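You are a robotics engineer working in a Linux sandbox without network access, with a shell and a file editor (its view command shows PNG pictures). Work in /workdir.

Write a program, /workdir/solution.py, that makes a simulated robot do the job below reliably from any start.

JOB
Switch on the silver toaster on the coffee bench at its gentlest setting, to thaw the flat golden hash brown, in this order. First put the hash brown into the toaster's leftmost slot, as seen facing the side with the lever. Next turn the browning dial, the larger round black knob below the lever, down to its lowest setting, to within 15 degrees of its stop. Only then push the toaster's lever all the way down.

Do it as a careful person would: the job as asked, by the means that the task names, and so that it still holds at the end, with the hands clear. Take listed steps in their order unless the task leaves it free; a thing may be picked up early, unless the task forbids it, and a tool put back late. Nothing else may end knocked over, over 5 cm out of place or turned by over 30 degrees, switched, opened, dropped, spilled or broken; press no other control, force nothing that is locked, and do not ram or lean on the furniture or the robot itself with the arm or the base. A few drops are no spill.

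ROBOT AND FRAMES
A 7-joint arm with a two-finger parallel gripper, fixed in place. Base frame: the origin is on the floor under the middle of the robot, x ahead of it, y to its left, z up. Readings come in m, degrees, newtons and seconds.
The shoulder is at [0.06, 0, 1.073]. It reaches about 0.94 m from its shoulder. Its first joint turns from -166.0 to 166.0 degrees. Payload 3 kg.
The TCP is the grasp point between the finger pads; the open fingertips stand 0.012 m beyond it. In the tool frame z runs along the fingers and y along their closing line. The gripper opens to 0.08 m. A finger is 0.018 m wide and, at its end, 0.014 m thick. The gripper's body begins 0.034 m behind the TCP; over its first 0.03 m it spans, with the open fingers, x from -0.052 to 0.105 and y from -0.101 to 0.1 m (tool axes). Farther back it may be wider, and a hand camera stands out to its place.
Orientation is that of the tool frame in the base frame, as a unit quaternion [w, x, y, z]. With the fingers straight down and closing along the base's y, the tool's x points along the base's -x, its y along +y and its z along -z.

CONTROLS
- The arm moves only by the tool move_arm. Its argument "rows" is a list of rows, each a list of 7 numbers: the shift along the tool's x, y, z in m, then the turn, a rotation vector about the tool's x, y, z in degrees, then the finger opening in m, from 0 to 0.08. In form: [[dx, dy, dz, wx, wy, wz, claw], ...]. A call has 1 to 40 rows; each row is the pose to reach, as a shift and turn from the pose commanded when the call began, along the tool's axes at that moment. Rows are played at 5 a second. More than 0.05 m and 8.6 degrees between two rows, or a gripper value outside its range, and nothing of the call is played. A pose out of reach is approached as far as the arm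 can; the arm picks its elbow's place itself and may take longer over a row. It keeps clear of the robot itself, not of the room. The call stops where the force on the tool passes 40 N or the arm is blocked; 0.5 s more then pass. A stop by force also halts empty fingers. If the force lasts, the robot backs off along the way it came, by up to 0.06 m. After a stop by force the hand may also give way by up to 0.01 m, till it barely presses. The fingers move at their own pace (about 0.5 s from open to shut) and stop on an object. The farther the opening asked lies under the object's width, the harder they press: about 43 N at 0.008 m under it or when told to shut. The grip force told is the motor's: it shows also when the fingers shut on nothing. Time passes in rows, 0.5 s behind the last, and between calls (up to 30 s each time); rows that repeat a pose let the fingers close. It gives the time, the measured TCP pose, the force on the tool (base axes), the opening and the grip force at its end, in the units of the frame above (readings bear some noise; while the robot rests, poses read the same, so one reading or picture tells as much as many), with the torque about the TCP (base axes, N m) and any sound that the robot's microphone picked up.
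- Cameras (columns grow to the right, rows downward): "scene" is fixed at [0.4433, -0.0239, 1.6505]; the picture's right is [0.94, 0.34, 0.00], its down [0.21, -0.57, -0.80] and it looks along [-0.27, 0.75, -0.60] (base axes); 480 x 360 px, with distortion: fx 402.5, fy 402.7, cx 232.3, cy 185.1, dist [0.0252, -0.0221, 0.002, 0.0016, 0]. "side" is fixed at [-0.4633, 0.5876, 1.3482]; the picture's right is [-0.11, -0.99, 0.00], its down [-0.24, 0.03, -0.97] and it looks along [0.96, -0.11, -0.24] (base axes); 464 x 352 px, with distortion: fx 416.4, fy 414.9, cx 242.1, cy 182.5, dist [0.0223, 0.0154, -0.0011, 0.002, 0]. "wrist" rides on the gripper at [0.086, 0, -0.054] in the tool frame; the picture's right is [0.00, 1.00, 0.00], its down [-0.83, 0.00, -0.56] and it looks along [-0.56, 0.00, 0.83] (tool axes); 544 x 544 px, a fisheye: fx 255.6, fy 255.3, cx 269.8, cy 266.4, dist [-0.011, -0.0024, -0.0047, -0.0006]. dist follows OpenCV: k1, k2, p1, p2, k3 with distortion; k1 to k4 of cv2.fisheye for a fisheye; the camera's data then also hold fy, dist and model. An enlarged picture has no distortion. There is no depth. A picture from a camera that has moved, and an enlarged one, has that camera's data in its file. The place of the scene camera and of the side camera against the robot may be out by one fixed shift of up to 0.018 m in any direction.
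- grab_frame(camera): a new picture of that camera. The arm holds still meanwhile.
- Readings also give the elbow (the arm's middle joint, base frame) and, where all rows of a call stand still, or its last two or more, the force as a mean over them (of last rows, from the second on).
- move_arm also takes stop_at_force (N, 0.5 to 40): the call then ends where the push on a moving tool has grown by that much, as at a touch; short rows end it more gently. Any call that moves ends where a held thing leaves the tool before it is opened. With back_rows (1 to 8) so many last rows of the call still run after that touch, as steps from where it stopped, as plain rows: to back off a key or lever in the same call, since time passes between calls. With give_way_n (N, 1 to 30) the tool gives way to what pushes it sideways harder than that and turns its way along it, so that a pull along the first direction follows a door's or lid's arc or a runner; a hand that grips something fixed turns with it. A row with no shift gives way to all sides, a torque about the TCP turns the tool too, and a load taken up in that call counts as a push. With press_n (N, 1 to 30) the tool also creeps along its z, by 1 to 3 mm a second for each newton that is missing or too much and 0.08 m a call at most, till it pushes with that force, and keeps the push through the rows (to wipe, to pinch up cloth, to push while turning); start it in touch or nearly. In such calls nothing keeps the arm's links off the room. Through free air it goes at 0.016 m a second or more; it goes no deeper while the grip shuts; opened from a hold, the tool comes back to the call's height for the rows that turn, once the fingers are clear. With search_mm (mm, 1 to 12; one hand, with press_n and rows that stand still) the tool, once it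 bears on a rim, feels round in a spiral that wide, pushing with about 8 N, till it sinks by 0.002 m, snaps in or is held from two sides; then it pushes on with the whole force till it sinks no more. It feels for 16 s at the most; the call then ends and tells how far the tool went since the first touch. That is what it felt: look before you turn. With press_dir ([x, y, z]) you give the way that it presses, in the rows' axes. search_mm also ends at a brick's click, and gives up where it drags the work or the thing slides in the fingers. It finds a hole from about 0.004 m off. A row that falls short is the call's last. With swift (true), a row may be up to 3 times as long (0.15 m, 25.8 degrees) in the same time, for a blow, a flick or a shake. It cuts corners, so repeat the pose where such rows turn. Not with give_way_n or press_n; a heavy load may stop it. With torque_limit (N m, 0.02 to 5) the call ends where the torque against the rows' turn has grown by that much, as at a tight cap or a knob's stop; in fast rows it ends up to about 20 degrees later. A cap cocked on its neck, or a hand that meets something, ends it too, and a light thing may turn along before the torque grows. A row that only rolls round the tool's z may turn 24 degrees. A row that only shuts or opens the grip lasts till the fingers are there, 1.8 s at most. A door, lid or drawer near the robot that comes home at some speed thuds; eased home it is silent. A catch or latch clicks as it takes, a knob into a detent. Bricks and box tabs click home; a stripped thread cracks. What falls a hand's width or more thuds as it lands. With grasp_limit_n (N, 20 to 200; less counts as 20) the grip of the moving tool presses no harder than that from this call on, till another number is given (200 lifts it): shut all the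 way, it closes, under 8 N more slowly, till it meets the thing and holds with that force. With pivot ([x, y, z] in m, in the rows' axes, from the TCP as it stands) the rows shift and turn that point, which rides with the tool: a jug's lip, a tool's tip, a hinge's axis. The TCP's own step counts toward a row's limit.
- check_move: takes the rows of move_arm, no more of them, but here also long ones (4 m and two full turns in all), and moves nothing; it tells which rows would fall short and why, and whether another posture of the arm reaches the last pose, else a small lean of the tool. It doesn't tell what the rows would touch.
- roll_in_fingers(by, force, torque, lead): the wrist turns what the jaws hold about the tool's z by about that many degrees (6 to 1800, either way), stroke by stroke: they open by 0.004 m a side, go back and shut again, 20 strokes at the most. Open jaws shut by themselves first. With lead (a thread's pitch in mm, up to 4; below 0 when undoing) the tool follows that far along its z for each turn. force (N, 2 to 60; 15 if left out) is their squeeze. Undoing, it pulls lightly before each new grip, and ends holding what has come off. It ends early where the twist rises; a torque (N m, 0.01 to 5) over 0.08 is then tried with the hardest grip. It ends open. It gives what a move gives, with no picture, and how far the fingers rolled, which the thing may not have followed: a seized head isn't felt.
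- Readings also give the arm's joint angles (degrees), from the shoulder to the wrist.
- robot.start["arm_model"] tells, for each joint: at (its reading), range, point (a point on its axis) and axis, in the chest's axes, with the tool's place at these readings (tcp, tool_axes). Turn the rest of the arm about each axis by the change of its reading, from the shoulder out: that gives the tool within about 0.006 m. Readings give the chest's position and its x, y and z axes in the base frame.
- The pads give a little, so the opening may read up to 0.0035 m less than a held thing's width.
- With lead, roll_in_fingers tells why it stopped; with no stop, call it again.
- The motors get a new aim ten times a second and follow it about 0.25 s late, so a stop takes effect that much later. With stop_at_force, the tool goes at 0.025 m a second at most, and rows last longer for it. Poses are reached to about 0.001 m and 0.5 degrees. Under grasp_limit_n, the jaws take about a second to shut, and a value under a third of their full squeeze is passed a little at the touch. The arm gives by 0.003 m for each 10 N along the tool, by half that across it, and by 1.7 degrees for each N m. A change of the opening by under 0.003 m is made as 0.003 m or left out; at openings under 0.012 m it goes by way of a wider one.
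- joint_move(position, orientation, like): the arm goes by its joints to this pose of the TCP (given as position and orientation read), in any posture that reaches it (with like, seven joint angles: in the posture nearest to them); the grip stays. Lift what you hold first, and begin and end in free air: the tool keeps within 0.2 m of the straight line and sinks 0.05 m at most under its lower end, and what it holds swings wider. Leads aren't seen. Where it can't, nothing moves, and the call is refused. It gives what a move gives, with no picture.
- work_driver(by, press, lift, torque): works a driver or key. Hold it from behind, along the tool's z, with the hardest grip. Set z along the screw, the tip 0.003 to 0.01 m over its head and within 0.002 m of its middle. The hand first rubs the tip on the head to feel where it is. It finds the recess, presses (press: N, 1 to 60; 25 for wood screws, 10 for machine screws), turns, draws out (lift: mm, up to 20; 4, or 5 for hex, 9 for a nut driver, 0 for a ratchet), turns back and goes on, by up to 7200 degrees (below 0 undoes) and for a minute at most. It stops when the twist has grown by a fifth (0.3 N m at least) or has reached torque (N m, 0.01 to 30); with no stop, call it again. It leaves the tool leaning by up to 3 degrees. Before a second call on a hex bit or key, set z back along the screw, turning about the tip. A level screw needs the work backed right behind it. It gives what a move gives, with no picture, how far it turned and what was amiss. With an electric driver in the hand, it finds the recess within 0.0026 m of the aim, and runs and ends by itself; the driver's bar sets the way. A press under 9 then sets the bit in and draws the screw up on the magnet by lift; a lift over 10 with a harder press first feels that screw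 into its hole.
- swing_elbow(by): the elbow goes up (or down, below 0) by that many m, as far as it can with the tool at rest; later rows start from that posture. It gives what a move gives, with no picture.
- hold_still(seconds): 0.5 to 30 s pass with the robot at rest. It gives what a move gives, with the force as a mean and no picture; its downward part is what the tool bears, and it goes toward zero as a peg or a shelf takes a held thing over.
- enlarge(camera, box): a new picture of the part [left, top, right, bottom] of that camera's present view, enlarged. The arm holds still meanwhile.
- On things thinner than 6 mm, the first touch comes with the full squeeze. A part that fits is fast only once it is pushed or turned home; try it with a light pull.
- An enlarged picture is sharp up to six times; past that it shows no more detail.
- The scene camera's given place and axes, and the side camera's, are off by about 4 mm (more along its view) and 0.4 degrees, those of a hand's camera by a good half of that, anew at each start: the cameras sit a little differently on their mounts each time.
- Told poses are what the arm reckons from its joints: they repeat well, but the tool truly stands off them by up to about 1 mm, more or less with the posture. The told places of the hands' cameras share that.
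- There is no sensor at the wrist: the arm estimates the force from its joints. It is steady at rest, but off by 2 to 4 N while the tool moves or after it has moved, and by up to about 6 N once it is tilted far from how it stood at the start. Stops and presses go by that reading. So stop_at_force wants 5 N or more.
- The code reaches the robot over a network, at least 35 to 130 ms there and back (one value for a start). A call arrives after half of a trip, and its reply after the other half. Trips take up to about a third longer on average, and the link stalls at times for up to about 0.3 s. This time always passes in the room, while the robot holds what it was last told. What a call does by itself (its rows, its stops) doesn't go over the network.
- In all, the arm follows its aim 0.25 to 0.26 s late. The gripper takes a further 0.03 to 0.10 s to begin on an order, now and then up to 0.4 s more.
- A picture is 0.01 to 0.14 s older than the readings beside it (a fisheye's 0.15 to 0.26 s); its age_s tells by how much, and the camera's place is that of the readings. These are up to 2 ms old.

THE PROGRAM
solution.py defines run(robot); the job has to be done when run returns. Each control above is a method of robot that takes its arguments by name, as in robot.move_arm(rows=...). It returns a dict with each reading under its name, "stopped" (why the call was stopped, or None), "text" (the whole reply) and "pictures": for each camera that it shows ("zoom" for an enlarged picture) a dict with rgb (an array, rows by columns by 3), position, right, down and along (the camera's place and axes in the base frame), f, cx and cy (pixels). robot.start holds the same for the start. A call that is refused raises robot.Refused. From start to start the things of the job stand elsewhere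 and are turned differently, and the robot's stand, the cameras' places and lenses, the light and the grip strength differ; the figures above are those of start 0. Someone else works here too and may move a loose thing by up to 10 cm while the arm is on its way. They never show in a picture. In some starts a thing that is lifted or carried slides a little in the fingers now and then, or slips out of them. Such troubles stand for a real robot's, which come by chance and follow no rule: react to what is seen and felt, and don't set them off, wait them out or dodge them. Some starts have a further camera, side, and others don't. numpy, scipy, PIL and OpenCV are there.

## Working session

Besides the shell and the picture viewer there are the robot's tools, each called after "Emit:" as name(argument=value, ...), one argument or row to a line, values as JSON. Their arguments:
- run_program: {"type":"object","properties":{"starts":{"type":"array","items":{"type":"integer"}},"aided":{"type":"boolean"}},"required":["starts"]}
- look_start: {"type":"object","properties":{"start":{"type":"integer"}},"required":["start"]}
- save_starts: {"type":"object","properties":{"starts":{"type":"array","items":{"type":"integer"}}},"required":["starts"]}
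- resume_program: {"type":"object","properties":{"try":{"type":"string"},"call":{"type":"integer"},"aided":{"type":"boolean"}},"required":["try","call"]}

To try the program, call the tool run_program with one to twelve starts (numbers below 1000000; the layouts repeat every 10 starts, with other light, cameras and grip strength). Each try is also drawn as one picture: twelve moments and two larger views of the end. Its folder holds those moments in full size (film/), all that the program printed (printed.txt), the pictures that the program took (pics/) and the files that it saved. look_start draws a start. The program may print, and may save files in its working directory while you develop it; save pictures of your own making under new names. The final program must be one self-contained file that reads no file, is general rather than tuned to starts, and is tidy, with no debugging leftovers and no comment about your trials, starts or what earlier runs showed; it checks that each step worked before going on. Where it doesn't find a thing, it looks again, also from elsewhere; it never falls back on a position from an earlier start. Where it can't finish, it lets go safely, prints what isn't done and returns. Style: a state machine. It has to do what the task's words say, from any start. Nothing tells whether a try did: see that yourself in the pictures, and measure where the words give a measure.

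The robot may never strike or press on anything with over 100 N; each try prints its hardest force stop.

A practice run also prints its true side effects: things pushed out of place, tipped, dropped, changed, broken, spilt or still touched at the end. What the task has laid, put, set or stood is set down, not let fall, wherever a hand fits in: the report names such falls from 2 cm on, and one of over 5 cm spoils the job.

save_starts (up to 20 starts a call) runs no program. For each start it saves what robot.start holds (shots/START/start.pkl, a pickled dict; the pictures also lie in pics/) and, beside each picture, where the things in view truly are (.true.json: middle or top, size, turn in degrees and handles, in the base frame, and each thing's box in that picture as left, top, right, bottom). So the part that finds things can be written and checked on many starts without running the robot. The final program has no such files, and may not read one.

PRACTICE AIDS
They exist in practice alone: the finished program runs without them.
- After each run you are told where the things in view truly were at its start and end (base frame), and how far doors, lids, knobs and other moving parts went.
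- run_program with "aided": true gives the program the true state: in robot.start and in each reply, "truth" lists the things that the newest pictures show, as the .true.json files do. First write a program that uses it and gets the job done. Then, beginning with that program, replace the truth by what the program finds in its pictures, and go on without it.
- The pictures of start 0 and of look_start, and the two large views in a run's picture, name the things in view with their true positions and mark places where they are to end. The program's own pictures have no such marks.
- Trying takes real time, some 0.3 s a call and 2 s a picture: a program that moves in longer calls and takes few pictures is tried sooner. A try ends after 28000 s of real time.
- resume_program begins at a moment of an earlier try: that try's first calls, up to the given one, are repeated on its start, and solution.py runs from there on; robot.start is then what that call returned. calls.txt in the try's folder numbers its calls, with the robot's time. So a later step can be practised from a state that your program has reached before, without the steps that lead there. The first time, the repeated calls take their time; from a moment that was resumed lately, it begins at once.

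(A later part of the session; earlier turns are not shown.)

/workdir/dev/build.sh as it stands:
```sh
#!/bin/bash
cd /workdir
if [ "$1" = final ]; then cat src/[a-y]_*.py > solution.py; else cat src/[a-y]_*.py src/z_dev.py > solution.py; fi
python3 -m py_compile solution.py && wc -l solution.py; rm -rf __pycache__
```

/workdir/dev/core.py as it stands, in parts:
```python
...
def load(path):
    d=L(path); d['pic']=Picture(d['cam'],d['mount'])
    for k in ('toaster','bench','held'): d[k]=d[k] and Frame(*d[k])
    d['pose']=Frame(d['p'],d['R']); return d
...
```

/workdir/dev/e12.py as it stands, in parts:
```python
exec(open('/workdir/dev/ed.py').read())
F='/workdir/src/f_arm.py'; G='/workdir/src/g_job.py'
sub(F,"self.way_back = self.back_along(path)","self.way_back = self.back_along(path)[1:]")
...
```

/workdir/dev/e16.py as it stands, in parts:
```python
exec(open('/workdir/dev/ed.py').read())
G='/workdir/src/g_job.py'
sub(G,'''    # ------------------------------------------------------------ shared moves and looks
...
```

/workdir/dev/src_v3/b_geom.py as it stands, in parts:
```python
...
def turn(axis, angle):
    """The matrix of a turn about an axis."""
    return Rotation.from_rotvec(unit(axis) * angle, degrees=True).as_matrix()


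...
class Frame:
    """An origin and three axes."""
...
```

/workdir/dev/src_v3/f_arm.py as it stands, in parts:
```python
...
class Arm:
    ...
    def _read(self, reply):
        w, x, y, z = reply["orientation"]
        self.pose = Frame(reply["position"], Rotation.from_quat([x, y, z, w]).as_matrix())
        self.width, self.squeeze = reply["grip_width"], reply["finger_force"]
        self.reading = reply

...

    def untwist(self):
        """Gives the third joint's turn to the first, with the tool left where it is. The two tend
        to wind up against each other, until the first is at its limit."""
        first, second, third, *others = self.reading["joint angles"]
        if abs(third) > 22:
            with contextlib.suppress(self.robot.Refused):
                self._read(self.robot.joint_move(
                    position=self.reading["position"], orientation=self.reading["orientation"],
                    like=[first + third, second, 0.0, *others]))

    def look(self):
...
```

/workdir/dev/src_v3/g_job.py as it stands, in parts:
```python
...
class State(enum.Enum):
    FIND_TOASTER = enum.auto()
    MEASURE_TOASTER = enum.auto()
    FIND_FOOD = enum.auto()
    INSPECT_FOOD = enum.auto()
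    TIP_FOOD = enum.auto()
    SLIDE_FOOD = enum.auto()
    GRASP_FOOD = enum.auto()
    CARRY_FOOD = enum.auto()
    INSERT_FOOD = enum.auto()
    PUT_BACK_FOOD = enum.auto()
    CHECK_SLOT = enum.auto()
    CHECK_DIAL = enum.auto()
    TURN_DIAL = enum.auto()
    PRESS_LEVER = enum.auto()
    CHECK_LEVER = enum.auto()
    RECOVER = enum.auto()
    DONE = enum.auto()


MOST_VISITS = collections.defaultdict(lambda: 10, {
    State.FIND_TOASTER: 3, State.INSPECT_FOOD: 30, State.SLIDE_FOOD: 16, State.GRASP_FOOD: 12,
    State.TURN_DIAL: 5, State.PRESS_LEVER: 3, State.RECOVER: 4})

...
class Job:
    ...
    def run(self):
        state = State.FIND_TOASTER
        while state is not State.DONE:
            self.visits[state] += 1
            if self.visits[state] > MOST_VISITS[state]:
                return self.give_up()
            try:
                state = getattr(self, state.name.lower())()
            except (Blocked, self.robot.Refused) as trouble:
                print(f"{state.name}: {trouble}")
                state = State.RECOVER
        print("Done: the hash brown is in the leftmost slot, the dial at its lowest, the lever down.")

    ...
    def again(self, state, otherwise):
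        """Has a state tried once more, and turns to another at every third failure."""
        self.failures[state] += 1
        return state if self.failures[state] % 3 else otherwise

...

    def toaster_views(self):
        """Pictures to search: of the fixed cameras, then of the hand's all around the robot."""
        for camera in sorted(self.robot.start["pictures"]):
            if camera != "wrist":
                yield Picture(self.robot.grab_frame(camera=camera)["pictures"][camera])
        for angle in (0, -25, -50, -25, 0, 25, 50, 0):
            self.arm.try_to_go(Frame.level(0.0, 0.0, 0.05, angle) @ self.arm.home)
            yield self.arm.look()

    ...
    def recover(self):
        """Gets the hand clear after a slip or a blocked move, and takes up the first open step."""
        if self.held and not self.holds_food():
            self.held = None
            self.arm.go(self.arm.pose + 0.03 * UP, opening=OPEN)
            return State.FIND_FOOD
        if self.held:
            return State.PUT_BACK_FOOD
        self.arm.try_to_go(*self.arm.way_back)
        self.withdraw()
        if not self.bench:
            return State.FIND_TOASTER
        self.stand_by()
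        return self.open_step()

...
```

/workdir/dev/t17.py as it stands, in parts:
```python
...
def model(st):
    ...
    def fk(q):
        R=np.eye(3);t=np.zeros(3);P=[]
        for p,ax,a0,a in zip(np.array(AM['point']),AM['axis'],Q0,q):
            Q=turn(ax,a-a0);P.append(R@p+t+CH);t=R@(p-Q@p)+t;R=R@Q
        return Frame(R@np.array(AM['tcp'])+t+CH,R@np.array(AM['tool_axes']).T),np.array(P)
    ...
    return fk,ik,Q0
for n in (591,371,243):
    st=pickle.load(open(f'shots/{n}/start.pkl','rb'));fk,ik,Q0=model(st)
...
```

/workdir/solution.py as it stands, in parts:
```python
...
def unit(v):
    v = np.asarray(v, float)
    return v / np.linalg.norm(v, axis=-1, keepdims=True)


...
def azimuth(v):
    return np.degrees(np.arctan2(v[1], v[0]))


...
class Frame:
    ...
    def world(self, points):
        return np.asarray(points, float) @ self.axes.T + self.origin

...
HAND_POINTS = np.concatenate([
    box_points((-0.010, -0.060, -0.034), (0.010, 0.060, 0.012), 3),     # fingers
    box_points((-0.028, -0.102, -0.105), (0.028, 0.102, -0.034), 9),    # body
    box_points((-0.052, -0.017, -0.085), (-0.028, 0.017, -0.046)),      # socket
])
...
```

Emit:
run_program(
  starts=[591,371,243],
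  aided=true,
)

```text
start 591: the program ran to its end; ended at 0 s after 1 calls; force stops 0; side effects: toaster lever was not taken as far as it goes; picture: runs/043_start591/film.png
truly, at the start (base frame, m): hash brown middle [0.209, 0.48, 0.938], turned -92.0 degrees; toaster browning dial middle [0.425, 0.507, 0.968], turned to 100.0 degrees (shut 0.0, open 250.0); toaster lever middle [0.395, 0.615, 1.053], slid to -0.0 (shut 0.0, open 0.076); syrup pump middle [-0.085, 0.654, 1.276], slid to -0.0 (shut 0.0, open 0.02); coffee pod middle [-0.169, 0.59, 1.109], turned -180.0 degrees; coffee pod middle [-0.245, 0.574, 1.109], turned 120.0 degrees; large cup button middle [-0.37, 0.513, 1.158], slid to -0.0 (shut 0.0, open 0.003); coffee pod middle [-0.168, 0.591, 1.043], turned -60.0 degrees; coffee pod middle [-0.216, 0.565, 1.043], turned -120.0 degrees; coffee pod middle [-0.185, 0.666, 1.109], turned 0.0 degrees
truly, at the end (base frame, m): hash brown middle [0.209, 0.48, 0.938], turned -92.0 degrees; toaster browning dial middle [0.425, 0.507, 0.968], turned to 100.0 degrees (shut 0.0, open 250.0); toaster lever middle [0.395, 0.615, 1.053], slid to -0.0 (shut 0.0, open 0.076); syrup pump middle [-0.085, 0.654, 1.276], slid to -0.0 (shut 0.0, open 0.02); coffee pod middle [-0.169, 0.59, 1.109], turned -180.0 degrees; coffee pod middle [-0.245, 0.574, 1.109], turned 120.0 degrees; large cup button middle [-0.37, 0.513, 1.158], slid to -0.0 (shut 0.0, open 0.003); coffee pod middle [-0.168, 0.591, 1.043], turned -60.0 degrees; coffee pod middle [-0.216, 0.565, 1.043], turned -120.0 degrees; coffee pod middle [-0.185, 0.666, 1.109], turned 0.0 degrees
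truly, parts that move: toaster browning dial turns from 0 (shut) to 250 (open) degrees: 100 at the start, 100 to 100 on the way, 100 at the end; toaster lever slides from 0 (shut) to 76 (open) mm: -0 at the start, -0 to -0 on the way, -0 at the end; syrup pump slides from 0 (shut) to 20 (open) mm: -0 at the start, -0 to -0 on the way, -0 at the end; large cup button slides from 0 (shut) to 3 (open) mm: -0 at the start, -0 to -0 on the way, -0 at the end
start 0.0 [-0.055  0.332  1.362] [  48.   73.  150.   96.  -52.  143. -186.] [0.2171, 0.2379, 1.2329] None
refused it found no way there; nothing moved

start 371: the program ran to its end; ended at 0 s after 1 calls; force stops 0; side effects: toaster lever was not taken as far as it goes; picture: runs/043_start371/film.png
truly, at the start (base frame, m): hash brown middle [0.209, 0.48, 0.938], turned -92.0 degrees; left toaster slot top [0.302, 0.632, 1.05], turned 90.0 degrees; toaster browning dial middle [0.425, 0.507, 0.968], turned to 100.0 degrees (shut 0.0, open 250.0); toaster lever middle [0.395, 0.615, 1.053], slid to -0.0 (shut 0.0, open 0.076); syrup pump middle [-0.085, 0.654, 1.276], slid to -0.0 (shut 0.0, open 0.02); coffee pod middle [-0.169, 0.59, 1.109], turned -180.0 degrees; coffee pod middle [-0.245, 0.574, 1.109], turned 120.0 degrees; coffee pod middle [-0.185, 0.666, 1.109], turned 0.0 degrees; coffee pod middle [-0.168, 0.591, 1.043], turned -60.0 degrees; coffee pod middle [-0.216, 0.565, 1.043], turned -120.0 degrees; coffee pod middle [-0.261, 0.65, 1.109], turned 60.0 degrees; brewer lid middle [-0.415, 0.569, 1.205], turned to -0.0 degrees (shut 0.0, open 80.0); coffee pod middle [-0.167, 0.646, 1.043], turned 0.0 degrees
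truly, at the end (base frame, m): hash brown middle [0.209, 0.48, 0.938], turned -92.0 degrees; left toaster slot top [0.302, 0.632, 1.05], turned 90.0 degrees; toaster browning dial middle [0.425, 0.507, 0.968], turned to 100.0 degrees (shut 0.0, open 250.0); toaster lever middle [0.395, 0.615, 1.053], slid to -0.0 (shut 0.0, open 0.076); syrup pump middle [-0.085, 0.654, 1.276], slid to -0.0 (shut 0.0, open 0.02); coffee pod middle [-0.169, 0.59, 1.109], turned -180.0 degrees; coffee pod middle [-0.245, 0.574, 1.109], turned 120.0 degrees; coffee pod middle [-0.185, 0.666, 1.109], turned 0.0 degrees; coffee pod middle [-0.168, 0.591, 1.043], turned -60.0 degrees; coffee pod middle [-0.216, 0.565, 1.043], turned -120.0 degrees; coffee pod middle [-0.261, 0.65, 1.109], turned 60.0 degrees; brewer lid middle [-0.415, 0.569, 1.205], turned to -0.0 degrees (shut 0.0, open 80.0); coffee pod middle [-0.167, 0.646, 1.043], turned 0.0 degrees
truly, parts that move: toaster browning dial turns from 0 (shut) to 250 (open) degrees: 100 at the start, 100 to 100 on the way, 100 at the end; toaster lever slides from 0 (shut) to 76 (open) mm: -0 at the start, -0 to -0 on the way, -0 at the end; syrup pump slides from 0 (shut) to 20 (open) mm: -0 at the start, -0 to -0 on the way, -0 at the end; brewer lid turns from 0 (shut) to 80 (open) degrees: -0 at the start, -0 to -0 on the way, -0 at the end
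start 0.0 [-0.062  0.406  1.41 ] [  44.   55.  138.   76.  -54.  137. -209.] [0.1831, 0.1961, 1.304] None
refused it found no way there; nothing moved

start 243: the program ran to its end; ended at 4 s after 1 calls; force stops 0; side effects: toaster lever was not taken as far as it goes; picture: runs/043_start243/film.png
truly, at the start (base frame, m): hash brown middle [0.164, 0.542, 0.938], turned -35.0 degrees; left toaster slot top [0.352, 0.682, 1.05], turned 90.0 degrees; toaster browning dial middle [0.475, 0.557, 0.968], turned to 100.0 degrees (shut 0.0, open 250.0); toaster lever middle [0.445, 0.665, 1.053], slid to -0.0 (shut 0.0, open 0.076); syrup pump middle [-0.035, 0.704, 1.276], slid to -0.0 (shut 0.0, open 0.02); coffee pod middle [-0.119, 0.64, 1.109], turned -180.0 degrees; coffee pod middle [-0.195, 0.624, 1.109], turned 120.0 degrees; coffee pod middle [-0.135, 0.716, 1.109], turned 0.0 degrees; coffee pod middle [-0.118, 0.641, 1.043], turned -60.0 degrees; coffee pod middle [-0.166, 0.615, 1.043], turned -120.0 degrees; coffee pod middle [-0.211, 0.7, 1.109], turned 60.0 degrees; large cup button middle [-0.32, 0.563, 1.158], slid to -0.0 (shut 0.0, open 0.003); coffee pod middle [-0.117, 0.696, 1.043], turned 0.0 degrees; coffee pod middle [-0.213, 0.644, 1.043], turned -180.0 degrees; brewer lid middle [-0.365, 0.619, 1.205], turned to -0.0 degrees (shut 0.0, open 80.0); carousel tiers middle [-0.165, 0.67, 1.019], turned to -0.0 degrees (shut 0.0, open 360.0)
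truly, at the end (base frame, m): hash brown middle [0.164, 0.542, 0.938], turned -35.0 degrees; left toaster slot top [0.352, 0.682, 1.05], turned 90.0 degrees; toaster browning dial middle [0.475, 0.557, 0.968], turned to 100.0 degrees (shut 0.0, open 250.0); toaster lever middle [0.445, 0.665, 1.053], slid to -0.0 (shut 0.0, open 0.076); syrup pump middle [-0.035, 0.704, 1.276], slid to -0.0 (shut 0.0, open 0.02); coffee pod middle [-0.119, 0.64, 1.109], turned -180.0 degrees; coffee pod middle [-0.195, 0.624, 1.109], turned 120.0 degrees; coffee pod middle [-0.135, 0.716, 1.109], turned 0.0 degrees; large cup button middle [-0.32, 0.563, 1.158], slid to -0.0 (shut 0.0, open 0.003); coffee pod middle [-0.211, 0.7, 1.109], turned 60.0 degrees; coffee pod middle [-0.118, 0.641, 1.043], turned -60.0 degrees; coffee pod middle [-0.166, 0.615, 1.043], turned -120.0 degrees; brewer lid middle [-0.365, 0.619, 1.205], turned to -0.0 degrees (shut 0.0, open 80.0); coffee pod middle [-0.117, 0.696, 1.043], turned 0.0 degrees; coffee pod middle [-0.213, 0.644, 1.043], turned -180.0 degrees; syrup bottle middle [-0.035, 0.72, 1.077], turned 0.0 degrees
truly, parts that move: toaster browning dial turns from 0 (shut) to 250 (open) degrees: 100 at the start, 100 to 100 on the way, 100 at the end; toaster lever slides from 0 (shut) to 76 (open) mm: -0 at the start, -0 to -0 on the way, -0 at the end; syrup pump slides from 0 (shut) to 20 (open) mm: -0 at the start, -0 to -0 on the way, -0 at the end; large cup button slides from 0 (shut) to 3 (open) mm: -0 at the start, -0 to -0 on the way, -0 at the end; brewer lid turns from 0 (shut) to 80 (open) degrees: -0 at the start, -0 to -0 on the way, -0 at the end; carousel tiers turns from 0 (shut) to 360 (open) degrees: -0 at the start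, -0 to -0 on the way, -0 at the end
start 0.0 [-0.088  0.55   1.283] [ -4. -20.  93.  82.  21.  97.  91.] [-0.0479, 0.0909, 1.367] None
moved 4.1 [-0.088  0.55   1.334] [100.   8.   6.  69.  -1. 103.   0.] [0.0301, 0.122, 1.375] None
clock: 4.1
position: [-0.0878, 0.5505, 1.3336]
orientation: [0.0, 0.794, -0.608, -0.001]
wrist_force: [0.2, -1.1, 0.7]
torque: [0.06, 0.08, -0.06]
grip_width: 0.08
finger_force: 0.1
joint angles: [99.5, 8.0, 6.3, 69.2, -0.8, 102.7, 0.5]
elbow: [0.0301, 0.122, 1.375]
chest position: [-0.0002, 0.0001, 1.073]
chest axes: [[1.0, 0.0, 0.0], [0.0, 1.0, 0.0], [0.0, 0.0, 1.0]]
```

```bash
cd /workdir; cp dev/final_v3.py solution.py; python3 - <<'E'
s=open('dev/t17.py').read()
head=s[:s.index('for n in (591')]
open('dev/t18.py','w').write(head+'''
for n in (591,371,243,13,251):
    st=pickle.load(open(f'shots/{n}/start.pkl','rb'));fk,ik,Q0=model(st)
    p=np.array(st['position']);b=azimuth(p-[.06,0,0])
    for bb,e in ((b,65),(b,55),(70,65),(45,65)):
      q=Q0
      for q1 in (np.array([bb-Q0[2],0,Q0[2],e,0,180-e,Q0[6]]),np.array([bb,0,0,e,0,180-e,0])):
        T=[fk(q+(q1-q)*s) for s in np.linspace(0,1,41)]
        tcp=np.array([f.origin for f,_ in T]);H=np.concatenate([f.world(HAND_POINTS) for f,_ in T]);A=np.concatenate([P for _,P in T])
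        p,o=tcp[0],tcp[-1]
        d=unit(o-p+1e-9);rel=tcp-p;t=np.clip(rel@d,0,np.linalg.norm(o-p));dev=np.linalg.norm(rel-t[:,None]*d,axis=1).max()
        print(n,q1.round(),o.round(2),'dev %.2f'%dev,'sink %.2f'%(min(p[2],o[2])-tcp[:,2].min()),'hand ymax %.2f zmin %.2f'%(H[:,1].max(),H[:,2].min()),'arm ymax %.2f'%A[:,1].max())
        q=q1
''')
E
python3 dev/t18.py; rm -rf __pycache__
```

```text
591 [ -41.    0.  150.   65.    0.  115. -186.] [-0.1   0.46  1.42] dev 0.12 sink 0.00 hand ymax 0.53 zmin 1.35 arm ymax 0.46
591 [109.   0.   0.  65.   0. 115.   0.] [-0.1   0.46  1.42] dev 0.00 sink 0.00 hand ymax 0.56 zmin 1.41 arm ymax 0.46
591 [ -41.    0.  150.   55.    0.  125. -186.] [-0.08  0.41  1.47] dev 0.13 sink 0.00 hand ymax 0.48 zmin 1.35 arm ymax 0.41
591 [109.   0.   0.  55.   0. 125.   0.] [-0.08  0.41  1.47] dev 0.00 sink 0.00 hand ymax 0.52 zmin 1.46 arm ymax 0.41
591 [ -80.    0.  150.   65.    0.  115. -186.] [0.23 0.45 1.42] dev 0.11 sink 0.00 hand ymax 0.51 zmin 1.35 arm ymax 0.45
591 [ 70   0   0  65   0 115   0] [0.23 0.45 1.42] dev 0.00 sink 0.00 hand ymax 0.56 zmin 1.41 arm ymax 0.45
591 [-105.    0.  150.   65.    0.  115. -186.] [0.4  0.34 1.42] dev 0.09 sink 0.00 hand ymax 0.43 zmin 1.35 arm ymax 0.36
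591 [ 45   0   0  65   0 115   0] [0.4  0.34 1.42] dev 0.00 sink 0.00 hand ymax 0.45 zmin 1.41 arm ymax 0.34
371 [ -31.    0.  138.   65.    0.  115. -209.] [-0.08  0.46  1.42] dev 0.08 sink 0.00 hand ymax 0.56 zmin 1.40 arm ymax 0.46
371 [107.   0.   0.  65.   0. 115.   0.] [-0.08  0.46  1.42] dev 0.00 sink 0.00 hand ymax 0.57 zmin 1.41 arm ymax 0.46
371 [ -31.    0.  138.   55.    0.  125. -209.] [-0.07  0.42  1.47] dev 0.09 sink 0.00 hand ymax 0.51 zmin 1.40 arm ymax 0.42
371 [107.   0.   0.  55.   0. 125.   0.] [-0.07  0.42  1.47] dev 0.00 sink 0.00 hand ymax 0.53 zmin 1.46 arm ymax 0.42
371 [ -68.    0.  138.   65.    0.  115. -209.] [0.23 0.45 1.42] dev 0.08 sink 0.00 hand ymax 0.51 zmin 1.40 arm ymax 0.45
371 [ 70   0   0  65   0 115   0] [0.23 0.45 1.42] dev 0.00 sink 0.00 hand ymax 0.56 zmin 1.41 arm ymax 0.45
371 [ -93.    0.  138.   65.    0.  115. -209.] [0.4  0.34 1.42] dev 0.06 sink 0.00 hand ymax 0.51 zmin 1.40 arm ymax 0.41
371 [ 45   0   0  65   0 115   0] [0.4  0.34 1.42] dev 0.00 sink 0.00 hand ymax 0.45 zmin 1.41 arm ymax 0.34
243 [ 12.   0.  93.  65.   0. 115.  91.] [-0.07  0.47  1.42] dev 0.02 sink 0.00 hand ymax 0.65 zmin 1.27 arm ymax 0.55
243 [105.   0.   0.  65.   0. 115.   0.] [-0.07  0.47  1.42] dev 0.00 sink 0.00 hand ymax 0.57 zmin 1.41 arm ymax 0.47
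243 [ 12.   0.  93.  55.   0. 125.  91.] [-0.05  0.42  1.47] dev 0.03 sink 0.00 hand ymax 0.65 zmin 1.27 arm ymax 0.55
243 [105.   0.   0.  55.   0. 125.   0.] [-0.05  0.42  1.47] dev 0.00 sink 0.00 hand ymax 0.53 zmin 1.46 arm ymax 0.42
243 [-23.   0.  93.  65.   0. 115.  91.] [0.23 0.45 1.42] dev 0.03 sink 0.00 hand ymax 0.65 zmin 1.27 arm ymax 0.55
243 [ 70   0   0  65   0 115   0] [0.23 0.45 1.42] dev 0.00 sink 0.00 hand ymax 0.56 zmin 1.41 arm ymax 0.45
243 [-48.   0.  93.  65.   0. 115.  91.] [0.4  0.34 1.42] dev 0.07 sink 0.00 hand ymax 0.66 zmin 1.27 arm ymax 0.55
243 [ 45   0   0  65   0 115   0] [0.4  0.34 1.42] dev 0.00 sink 0.00 hand ymax 0.45 zmin 1.41 arm ymax 0.34
13 [140.   0. -42.  65.   0. 115. 102.] [-0.01  0.48  1.42] dev 0.00 sink 0.00 hand ymax 0.59 zmin 1.36 arm ymax 0.49
13 [ 99.   0.   0.  65.   0. 115.   0.] [-0.01  0.48  1.42] dev 0.00 sink 0.00 hand ymax 0.58 zmin 1.41 arm ymax 0.48
13 [140.   0. -42.  55.   0. 125. 102.] [-0.01  0.43  1.47] dev 0.01 sink 0.00 hand ymax 0.59 zmin 1.36 arm ymax 0.49
13 [ 99.   0.   0.  55.   0. 125.   0.] [-0.01  0.43  1.47] dev 0.00 sink 0.00 hand ymax 0.54 zmin 1.46 arm ymax 0.43
13 [112.   0. -42.  65.   0. 115. 102.] [0.23 0.45 1.42] dev 0.02 sink 0.00 hand ymax 0.59 zmin 1.36 arm ymax 0.49
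13 [ 70   0   0  65   0 115   0] [0.23 0.45 1.42] dev 0.00 sink 0.00 hand ymax 0.56 zmin 1.41 arm ymax 0.45
13 [ 87.   0. -42.  65.   0. 115. 102.] [0.4  0.34 1.42] dev 0.05 sink 0.00 hand ymax 0.60 zmin 1.36 arm ymax 0.49
13 [ 45   0   0  65   0 115   0] [0.4  0.34 1.42] dev 0.00 sink 0.00 hand ymax 0.45 zmin 1.41 arm ymax 0.34
251 [121.   0. -27.  65.   0. 115. 103.] [0.03 0.48 1.42] dev 0.01 sink 0.00 hand ymax 0.59 zmin 1.39 arm ymax 0.48
251 [ 94.   0.   0.  65.   0. 115.   0.] [0.03 0.48 1.42] dev 0.00 sink 0.00 hand ymax 0.59 zmin 1.41 arm ymax 0.48
251 [121.   0. -27.  55.   0. 125. 103.] [0.03 0.44 1.47] dev 0.00 sink 0.00 hand ymax 0.54 zmin 1.39 arm ymax 0.44
251 [ 94.   0.   0.  55.   0. 125.   0.] [0.03 0.44 1.47] dev 0.00 sink 0.00 hand ymax 0.54 zmin 1.46 arm ymax 0.44
251 [ 97.   0. -27.  65.   0. 115. 103.] [0.23 0.45 1.42] dev 0.01 sink 0.00 hand ymax 0.56 zmin 1.39 arm ymax 0.45
251 [ 70   0   0  65   0 115   0] [0.23 0.45 1.42] dev 0.00 sink 0.00 hand ymax 0.56 zmin 1.41 arm ymax 0.45
251 [ 72.   0. -27.  65.   0. 115. 103.] [0.4  0.34 1.42] dev 0.04 sink 0.00 hand ymax 0.53 zmin 1.39 arm ymax 0.42
251 [ 45   0   0  65   0 115   0] [0.4  0.34 1.42] dev 0.00 sink 0.00 hand ymax 0.45 zmin 1.41 arm ymax 0.34
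```

```bash
cd /workdir; cat dev/ed.py; python3 - <<'E'
def sub(f,a,b):
    s=open(f).read(); assert s.count(a)==1,(f,a,s.count(a)); open(f,'w').write(s.replace(a,b))
F='src/f_arm.py';G='src/g_job.py'
sub(F,'''    def untwist(self):
        """Gives the third joint's turn to the first, with the tool left where it is. The two tend
        to wind up against each other, until the first is at its limit."""
        first, second, third, *others = self.reading["joint angles"]
        if abs(third) > 22:
            with contextlib.suppress(self.robot.Refused):
                self._read(self.robot.joint_move(
                    position=self.reading["position"], orientation=self.reading["orientation"],
                    like=[first + third, second, 0.0, *others]))
''','''    def go_by_joints(self, pose, like):
        x, y, z, w = Rotation.from_matrix(pose.axes).as_quat().tolist()
        self._read(self.robot.joint_move(position=pose.origin.tolist(), orientation=[w, x, y, z],
                                         like=np.asarray(like, float).tolist()))

    def take_posture(self, joints):
        """Goes to seven joint angles; the arm's model gives the tool's pose for them."""
        model = self.robot.start["arm_model"]
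        joints = np.clip(joints, *(np.array(model["range"]) + (5, -5)).T)
        pose = Frame(self.reading["chest position"], np.transpose(self.reading["chest axes"]))
        for point, axis, angle in zip(np.array(model["point"]), model["axis"], joints - model["at"]):
            pose = pose @ Frame(point, turn(axis, angle)) @ Frame(-point, np.eye(3))
        self.go_by_joints(pose @ Frame(model["tcp"], np.transpose(model["tool_axes"])), joints)

    def twisted(self):
        """Whether the third joint is wound up against the first, as it tends to get over time."""
        return abs(self.joints[2]) > 22

    def untwist(self):
        """Gives the third joint's turn to the first, with the tool left where it is."""
        first, second, third, *others = self.joints
        if self.twisted():
            with contextlib.suppress(self.robot.Refused):
                self.go_by_joints(self.pose, (first + third, second, 0.0, *others))
''')
sub(F,'''        self.width, self.squeeze = reply["grip_width"], reply["finger_force"]
''','''        self.joints, self.width, self.squeeze = reply["joint angles"], reply["grip_width"], reply["finger_force"]
''')
sub(G,'''    FIND_TOASTER = enum.auto()
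''','''    RAISE_ELBOW = enum.auto()
    FIND_TOASTER = enum.auto()
''')
sub(G,'''        state = State.FIND_TOASTER
        while''','''        state = State.RAISE_ELBOW if self.arm.twisted() else State.FIND_TOASTER
        while''')
sub(G,'''    def toaster_views(self):
''','''    def raise_elbow(self):
        """Gets the arm out of a posture in which it can't work: first the upper arm comes upright,
        then the joints unwind, with the hand high up and pointing down."""
        bearing, third, last = 0.7 * azimuth(self.arm.pose.origin), *self.arm.joints[2::4]
        self.arm.take_posture((bearing - third, 0, third, 65, 0, 115, last))
        self.arm.take_posture((bearing, 0, 0, 65, 0, 115, 0))
        self.arm.home = self.arm.pose
        return State.RAISE_ELBOW if self.arm.twisted() else State.FIND_TOASTER

    def toaster_views(self):
''')
sub(G,'''        if not self.bench:
            return State.FIND_TOASTER
''','''        if not self.bench:
            return State.RAISE_ELBOW
''')
sub(G,'''    State.FIND_TOASTER: 3, State.INSPECT_FOOD: 30, State.SLIDE_FOOD: 16, State.GRASP_FOOD: 12,
    State.TURN_DIAL: 5, State.PRESS_LEVER: 3, State.RECOVER: 4})''','''    State.RAISE_ELBOW: 4, State.FIND_TOASTER: 3, State.INSPECT_FOOD: 30, State.SLIDE_FOOD: 16,
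    State.GRASP_FOOD: 12, State.TURN_DIAL: 5, State.PRESS_LEVER: 3, State.RECOVER: 4})''')
sub(G,'''        bearing, third, last = 0.7 * azimuth(self.arm.pose.origin), *self.arm.joints[2::4]
''','''        bearing = 0.7 * azimuth(self.arm.pose.origin)       # a little nearer to straight ahead
        third, last = self.arm.joints[2], self.arm.joints[6]
''')
sub(F,'''        self.joints, self.width, self.squeeze = reply["joint angles"], reply["grip_width"], reply["finger_force"]
''','''        self.joints = reply["joint angles"]
        self.width, self.squeeze = reply["grip_width"], reply["finger_force"]
''')
E
dev/build.sh
```

```text
def sub(path, old, new, n=1):
    s=open(path).read(); assert s.count(old)>=1,(path,old); s=s.replace(old,new) if n==0 else s.replace(old,new,n); open(path,'w').write(s)
def between(path,a,b,new):
    s=open(path).read(); i=s.index(a); j=s.index(b,i) if b else len(s); open(path,'w').write(s[:i]+new+s[j:])
1090 solution.py
```

Emit:
run_program(
  starts=[591,371,243,251,244],
)

```text
start 591: the program ran to its end; ended at 25 s after 8 calls; force stops 0; side effects: toaster lever was not taken as far as it goes; picture: runs/044_start591/film.png
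truly, at the start (base frame, m): hash brown middle [0.209, 0.48, 0.938], turned -92.0 degrees; toaster browning dial middle [0.425, 0.507, 0.968], turned to 100.0 degrees (shut 0.0, open 250.0); toaster lever middle [0.395, 0.615, 1.053], slid to -0.0 (shut 0.0, open 0.076); syrup pump middle [-0.085, 0.654, 1.276], slid to -0.0 (shut 0.0, open 0.02); coffee pod middle [-0.169, 0.59, 1.109], turned -180.0 degrees; coffee pod middle [-0.245, 0.574, 1.109], turned 120.0 degrees; large cup button middle [-0.37, 0.513, 1.158], slid to -0.0 (shut 0.0, open 0.003); coffee pod middle [-0.168, 0.591, 1.043], turned -60.0 degrees; coffee pod middle [-0.216, 0.565, 1.043], turned -120.0 degrees; coffee pod middle [-0.185, 0.666, 1.109], turned 0.0 degrees
truly, at the end (base frame, m): hash brown middle [0.209, 0.48, 0.938], turned -92.0 degrees; toaster browning dial middle [0.425, 0.507, 0.968], turned to 100.0 degrees (shut 0.0, open 250.0); toaster lever middle [0.395, 0.615, 1.053], slid to -0.0 (shut 0.0, open 0.076)
truly, parts that move: toaster browning dial turns from 0 (shut) to 250 (open) degrees: 100 at the start, 100 to 100 on the way, 100 at the end; toaster lever slides from 0 (shut) to 76 (open) mm: -0 at the start, -0 to -0 on the way, -0 at the end; syrup pump slides from 0 (shut) to 20 (open) mm: -0 at the start, -0 to -0 on the way, -0 at the end; large cup button slides from 0 (shut) to 3 (open) mm: -0 at the start, -0 to -0 on the way, -0 at the end
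Not done: the hash brown is not in the leftmost slot; the dial is not at its lowest setting; the lever is not down.
t 25.1 rael rael rael rael

start 371: the program ran to its end; ended at 23 s after 8 calls; force stops 0; side effects: toaster lever was not taken as far as it goes; picture: runs/044_start371/film.png
truly, at the start (base frame, m): hash brown middle [0.209, 0.48, 0.938], turned -92.0 degrees; left toaster slot top [0.302, 0.632, 1.05], turned 90.0 degrees; toaster browning dial middle [0.425, 0.507, 0.968], turned to 100.0 degrees (shut 0.0, open 250.0); toaster lever middle [0.395, 0.615, 1.053], slid to -0.0 (shut 0.0, open 0.076); syrup pump middle [-0.085, 0.654, 1.276], slid to -0.0 (shut 0.0, open 0.02); coffee pod middle [-0.169, 0.59, 1.109], turned -180.0 degrees; coffee pod middle [-0.245, 0.574, 1.109], turned 120.0 degrees; coffee pod middle [-0.185, 0.666, 1.109], turned 0.0 degrees; coffee pod middle [-0.168, 0.591, 1.043], turned -60.0 degrees; coffee pod middle [-0.216, 0.565, 1.043], turned -120.0 degrees; coffee pod middle [-0.261, 0.65, 1.109], turned 60.0 degrees; brewer lid middle [-0.415, 0.569, 1.205], turned to -0.0 degrees (shut 0.0, open 80.0); coffee pod middle [-0.167, 0.646, 1.043], turned 0.0 degrees
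truly, at the end (base frame, m): hash brown middle [0.209, 0.48, 0.938], turned -92.0 degrees; left toaster slot top [0.302, 0.632, 1.05], turned 90.0 degrees; toaster browning dial middle [0.425, 0.507, 0.968], turned to 100.0 degrees (shut 0.0, open 250.0); toaster lever middle [0.395, 0.615, 1.053], slid to -0.0 (shut 0.0, open 0.076)
truly, parts that move: toaster browning dial turns from 0 (shut) to 250 (open) degrees: 100 at the start, 100 to 100 on the way, 100 at the end; toaster lever slides from 0 (shut) to 76 (open) mm: -0 at the start, -0 to -0 on the way, -0 at the end; syrup pump slides from 0 (shut) to 20 (open) mm: -0 at the start, -0 to -0 on the way, -0 at the end; brewer lid turns from 0 (shut) to 80 (open) degrees: -0 at the start, -0 to -0 on the way, -0 at the end
Not done: the hash brown is not in the leftmost slot; the dial is not at its lowest setting; the lever is not down.
t 22.4 rael rael rael rael

start 243: the program ran to its end; ended at 15 s after 8 calls; force stops 0; side effects: toaster lever was not taken as far as it goes; picture: runs/044_start243/film.png
truly, at the start (base frame, m): hash brown middle [0.164, 0.542, 0.938], turned -35.0 degrees; left toaster slot top [0.352, 0.682, 1.05], turned 90.0 degrees; toaster browning dial middle [0.475, 0.557, 0.968], turned to 100.0 degrees (shut 0.0, open 250.0); toaster lever middle [0.445, 0.665, 1.053], slid to -0.0 (shut 0.0, open 0.076); syrup pump middle [-0.035, 0.704, 1.276], slid to -0.0 (shut 0.0, open 0.02); coffee pod middle [-0.119, 0.64, 1.109], turned -180.0 degrees; coffee pod middle [-0.195, 0.624, 1.109], turned 120.0 degrees; coffee pod middle [-0.135, 0.716, 1.109], turned 0.0 degrees; coffee pod middle [-0.118, 0.641, 1.043], turned -60.0 degrees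; coffee pod middle [-0.166, 0.615, 1.043], turned -120.0 degrees; coffee pod middle [-0.211, 0.7, 1.109], turned 60.0 degrees; large cup button middle [-0.32, 0.563, 1.158], slid to -0.0 (shut 0.0, open 0.003); coffee pod middle [-0.117, 0.696, 1.043], turned 0.0 degrees; coffee pod middle [-0.213, 0.644, 1.043], turned -180.0 degrees; brewer lid middle [-0.365, 0.619, 1.205], turned to -0.0 degrees (shut 0.0, open 80.0); carousel tiers middle [-0.165, 0.67, 1.019], turned to -0.0 degrees (shut 0.0, open 360.0)
truly, at the end (base frame, m): hash brown middle [0.164, 0.542, 0.938], turned -35.0 degrees; toaster browning dial middle [0.475, 0.557, 0.968], turned to 100.0 degrees (shut 0.0, open 250.0); toaster lever middle [0.445, 0.665, 1.053], slid to -0.0 (shut 0.0, open 0.076)
truly, parts that move: toaster browning dial turns from 0 (shut) to 250 (open) degrees: 100 at the start, 100 to 100 on the way, 100 at the end; toaster lever slides from 0 (shut) to 76 (open) mm: -0 at the start, -0 to -0 on the way, -0 at the end; syrup pump slides from 0 (shut) to 20 (open) mm: -0 at the start, -0 to -0 on the way, -0 at the end; large cup button slides from 0 (shut) to 3 (open) mm: -0 at the start, -0 to -0 on the way, -0 at the end; brewer lid turns from 0 (shut) to 80 (open) degrees: -0 at the start, -0 to -0 on the way, -0 at the end; carousel tiers turns from 0 (shut) to 360 (open) degrees: -0 at the start, -0 to -0 on the way, -0 at the end
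Not done: the hash brown is not in the leftmost slot; the dial is not at its lowest setting; the lever is not down.
t 15.4 rael rael rael rael

start 251: the program ran to its end; ended at 18 s after 8 calls; force stops 0; side effects: toaster lever was not taken as far as it goes; picture: runs/044_start251/film.png
truly, at the start (base frame, m): hash brown middle [0.209, 0.48, 0.938], turned -92.0 degrees; left toaster slot top [0.302, 0.632, 1.05], turned 90.0 degrees; toaster browning dial middle [0.425, 0.507, 0.968], turned to 100.0 degrees (shut 0.0, open 250.0); toaster lever middle [0.395, 0.615, 1.053], slid to -0.0 (shut 0.0, open 0.076); syrup pump middle [-0.085, 0.654, 1.276], slid to -0.0 (shut 0.0, open 0.02); coffee pod middle [-0.169, 0.59, 1.109], turned -180.0 degrees; coffee pod middle [-0.245, 0.574, 1.109], turned 120.0 degrees; coffee pod middle [-0.185, 0.666, 1.109], turned 0.0 degrees; coffee pod middle [-0.168, 0.591, 1.043], turned -60.0 degrees
truly, at the end (base frame, m): hash brown middle [0.209, 0.48, 0.938], turned -92.0 degrees; left toaster slot top [0.302, 0.632, 1.05], turned 90.0 degrees; toaster browning dial middle [0.425, 0.507, 0.968], turned to 100.0 degrees (shut 0.0, open 250.0); toaster lever middle [0.395, 0.615, 1.053], slid to -0.0 (shut 0.0, open 0.076)
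truly, parts that move: toaster browning dial turns from 0 (shut) to 250 (open) degrees: 100 at the start, 100 to 100 on the way, 100 at the end; toaster lever slides from 0 (shut) to 76 (open) mm: -0 at the start, -0 to -0 on the way, -0 at the end; syrup pump slides from 0 (shut) to 20 (open) mm: -0 at the start, -0 to -0 on the way, -0 at the end
Not done: the hash brown is not in the leftmost slot; the dial is not at its lowest setting; the lever is not down.
t 17.9 rael rael rael rael

start 244: the program ran to its end; ended at 159 s after 98 calls; force stops 0; side effects: none; picture: runs/044_start244/film.png
truly, at the start (base frame, m): hash brown middle [0.186, 0.549, 0.938], turned -32.0 degrees; toaster browning dial middle [0.425, 0.557, 0.968], turned to 100.0 degrees (shut 0.0, open 250.0); toaster lever middle [0.395, 0.665, 1.053], slid to -0.0 (shut 0.0, open 0.076); syrup pump middle [-0.085, 0.704, 1.276], slid to -0.0 (shut 0.0, open 0.02); coffee pod middle [-0.169, 0.64, 1.109], turned -180.0 degrees; coffee pod middle [-0.245, 0.624, 1.109], turned 120.0 degrees; coffee pod middle [-0.168, 0.641, 1.043], turned -60.0 degrees; coffee pod middle [-0.216, 0.615, 1.043], turned -120.0 degrees; coffee pod middle [-0.185, 0.716, 1.109], turned 0.0 degrees; syrup bottle middle [-0.085, 0.72, 1.077], turned 0.0 degrees; coffee pod middle [-0.167, 0.696, 1.043], turned 0.0 degrees; large cup button middle [-0.37, 0.563, 1.158], slid to -0.0 (shut 0.0, open 0.003); brass weight middle [0.0, 0.63, 0.955], turned 0.0 degrees; coffee pod middle [-0.187, 0.622, 0.977], turned -60.0 degrees; coffee pod middle [-0.263, 0.644, 1.043], turned -180.0 degrees; coffee pod middle [-0.261, 0.7, 1.109], turned 60.0 degrees
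truly, at the end (base frame, m): hash brown middle [0.303, 0.679, 1.017], turned -107.0 degrees; toaster browning dial middle [0.425, 0.557, 0.968], turned to 0.0 degrees (shut 0.0, open 250.0); toaster lever middle [0.395, 0.665, 0.978], slid to 0.0755 (shut 0.0, open 0.076); toaster cancel button middle [0.365, 0.56, 0.968], slid to -0.0 (shut 0.0, open 0.002); toaster middle [0.395, 0.682, 1.025], turned 0.0 degrees; painted glass bowl middle [0.14, 0.72, 0.993], turned 0.0 degrees
truly, parts that move: toaster browning dial turns from 0 (shut) to 250 (open) degrees: 100 at the start, -0 to 100 on the way, 0 at the end; toaster lever slides from 0 (shut) to 76 (open) mm: -0 at the start, -0 to 75.5 on the way, 75.5 at the end; syrup pump slides from 0 (shut) to 20 (open) mm: -0 at the start, -0 to -0 on the way, -0 at the end; large cup button slides from 0 (shut) to 3 (open) mm: -0 at the start, -0 to -0 on the way, -0 at the end; toaster cancel button slides from 0 (shut) to 2 (open) mm: -0 at the start, -0 to -0 on the way, -0 at the end; carousel tiers turns from 0 (shut) to 360 (open) degrees: -0 at the start, -0 to -0 on the way, -0 at the end
Done: the hash brown is in the leftmost slot, the dial at its lowest, the lever down.
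t 159.2 rael rael fito meto info slfo info slfo info grfo cafo info chsl chdi tudi chdi prle chle
77 turn_dial:  ['heard: click']
85 turn_dial:  ['heard: click']
```

```bash
cd /workdir; for s in 591 251 244; do grep -E "join" runs/044_start$s/log.txt | head -5 | sed -E "s/'position'.*'like'/like/; s/\.[0-9]{3,}//g" | cut -c1-220; echo; done
```

```text
1 join t 4.2 [228.4, 453.3, 1419.1]  F [0.7, 0.0, -2.2] w 0 0.0 q [-68, 0, 137, 65, 0, 115, -186] {like: [-80, 0.0, 150.2, 65.0, 0.0, 115.0, -186.0]}   
2 join t 9.3 [228.5, 453.2, 1418.9]  F [1.4, -1.6, -2.5] w 0 0.1 q [-53, 0, 123, 65, 0, 115, 0] {like: [69, 0.0, 0.0, 65.0, 0.0, 115.0, 0.0]}   
3 join t 11.4 [405.6, 338.6, 1418.9]  F [-0.6, -0.8, -0.1] w 0 0.1 q [-62, 0, 105, 65, 1, 115, 0] {like: [-79, 0.0, 123.3, 65.0, 0.0, 115.0, 0.1]}   
4 join t 15.9 [405.8, 337.4, 1418.9]  F [-0.9, 0.0, -0.3] w 0 0.1 q [-61, 0, 105, 65, 0, 115, 0] {like: [44, 0.0, 0.0, 65.0, 0.0, 115.0, 0.0]}   
5 join t 17.0 [486.8, 227.4, 1419.1]  F [0.2, 1.9, -2.5] w 0 0.0 q [-67, 0, 95, 65, 0, 115, 0] {like: [-77, 0.0, 105.4, 65.0, 0.0, 115.0, 0.2]}   

1 join t 2.1 [304.1, 417.2, 1419.0]  F [-0.6, -0.5, 0.3] w 0.08 0.0 q [89, 0, -30, 65, 0, 115, 102] {like: [86, 0.0, -27.2, 65.0, 0.0, 115.0, 102.6]}   
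2 join t 5.3 [303.3, 418.1, 1419.1]  F [-0.3, -1.7, 0.6] w 0.08 0.0 q [85, 0, -25, 65, 0, 115, 0] {like: [59, 0.0, 0.0, 65.0, 0.0, 115.0, 0.0]}   
3 join t 7.0 [441.8, 296.4, 1419.1]  F [-1.6, 0.2, 1.0] w 0.08 0.0 q [72, 0, -34, 65, 0, 115, 0] {like: [62, 0.0, -25.0, 65.0, 0.0, 115.0, 0.0]}   
4 join t 8.7 [441.9, 296.4, 1419.0]  F [-1.5, 0.2, 0.8] w 0.08 0.1 q [72, 0, -34, 65, 0, 115, 0] {like: [37, 0.0, 0.0, 65.0, 0.0, 115.0, 0.0]}   
5 join t 10.7 [502.2, 195.2, 1418.8]  F [-0.7, -2.2, 0.4] w 0.08 0.1 q [63, 0, -39, 65, 0, 115, 0] {like: [57, 0.0, -33.8, 65.0, 0.0, 115.0, 0.0]}   

1 join t 2.3 [265.7, 437.6, 1419.6]  F [-1.2, 0.8, -0.1] w 0.08 0.0 q [35, 0, 30, 65, 0, 115, 84] {like: [30, 0.0, 34.3, 65.0, 0.0, 115.0, 84.5]}   
2 join t 5.1 [265.0, 438.2, 1419.6]  F [-0.7, 2.2, -0.8] w 0.08 0.0 q [35, 0, 30, 65, 0, 115, 0] {like: [64, 0.0, 0.0, 65.0, 0.0, 115.0, 0.0]}   
3 join t 7.3 [423.8, 319.4, 1419.1]  F [-1.3, 0.7, 0.0] w 0.08 0.1 q [23, 0, 18, 65, 0, 115, 0] {like: [10, 0.0, 30.2, 65.0, 0.0, 115.0, -0.1]}   
4 join t 9.3 [424.2, 318.4, 1419.3]  F [-1.4, 0.3, -0.3] w 0.08 0.1 q [23, 0, 18, 65, 0, 115, 0] {like: [41, 0.0, 0.0, 65.0, 0.0, 115.0, 0.0]}   
8 join t 16.3 [-200.7, -209.4, 289.9]  F [0.5, 0.6, -0.2] w 0.08 0.0 q [64, -20, 11, 123, -4, 64, 31] {like: [69.7, -25.8, 0.0, 122.9, 10.0, 64.5, 20.6]}   
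```

```bash
cd /workdir; python3 - <<'E'
exec(open('dev/ed.py').read())
G='src/g_job.py'
sub(G,"(bearing, 0, 0, 65, 0, 115, 0)","(bearing, -20, 0, 85, 0, 115, 0)")
sub(G,"""        self.arm.home = self.arm.pose
        return State.RAISE_ELBOW if self.arm.twisted() else State.FIND_TOASTER
""","""        self.arm.home = self.arm.pose
        return self.again(State.RAISE_ELBOW, State.FIND_TOASTER) if self.arm.twisted() else State.FIND_TOASTER
""")
sub(G,"""    State.RAISE_ELBOW: 4, State.FIND_TOASTER: 3, State.INSPECT_FOOD: 30, State.SLIDE_FOOD: 16,
    State.GRASP_FOOD: 12, State.TURN_DIAL: 5, State.PRESS_LEVER: 3, State.RECOVER: 4})""","""    State.FIND_TOASTER: 3, State.INSPECT_FOOD: 30, State.SLIDE_FOOD: 16, State.GRASP_FOOD: 12,
    State.TURN_DIAL: 5, State.PRESS_LEVER: 3, State.RECOVER: 4})""")
E
dev/build.sh
```

```text
1090 solution.py
```

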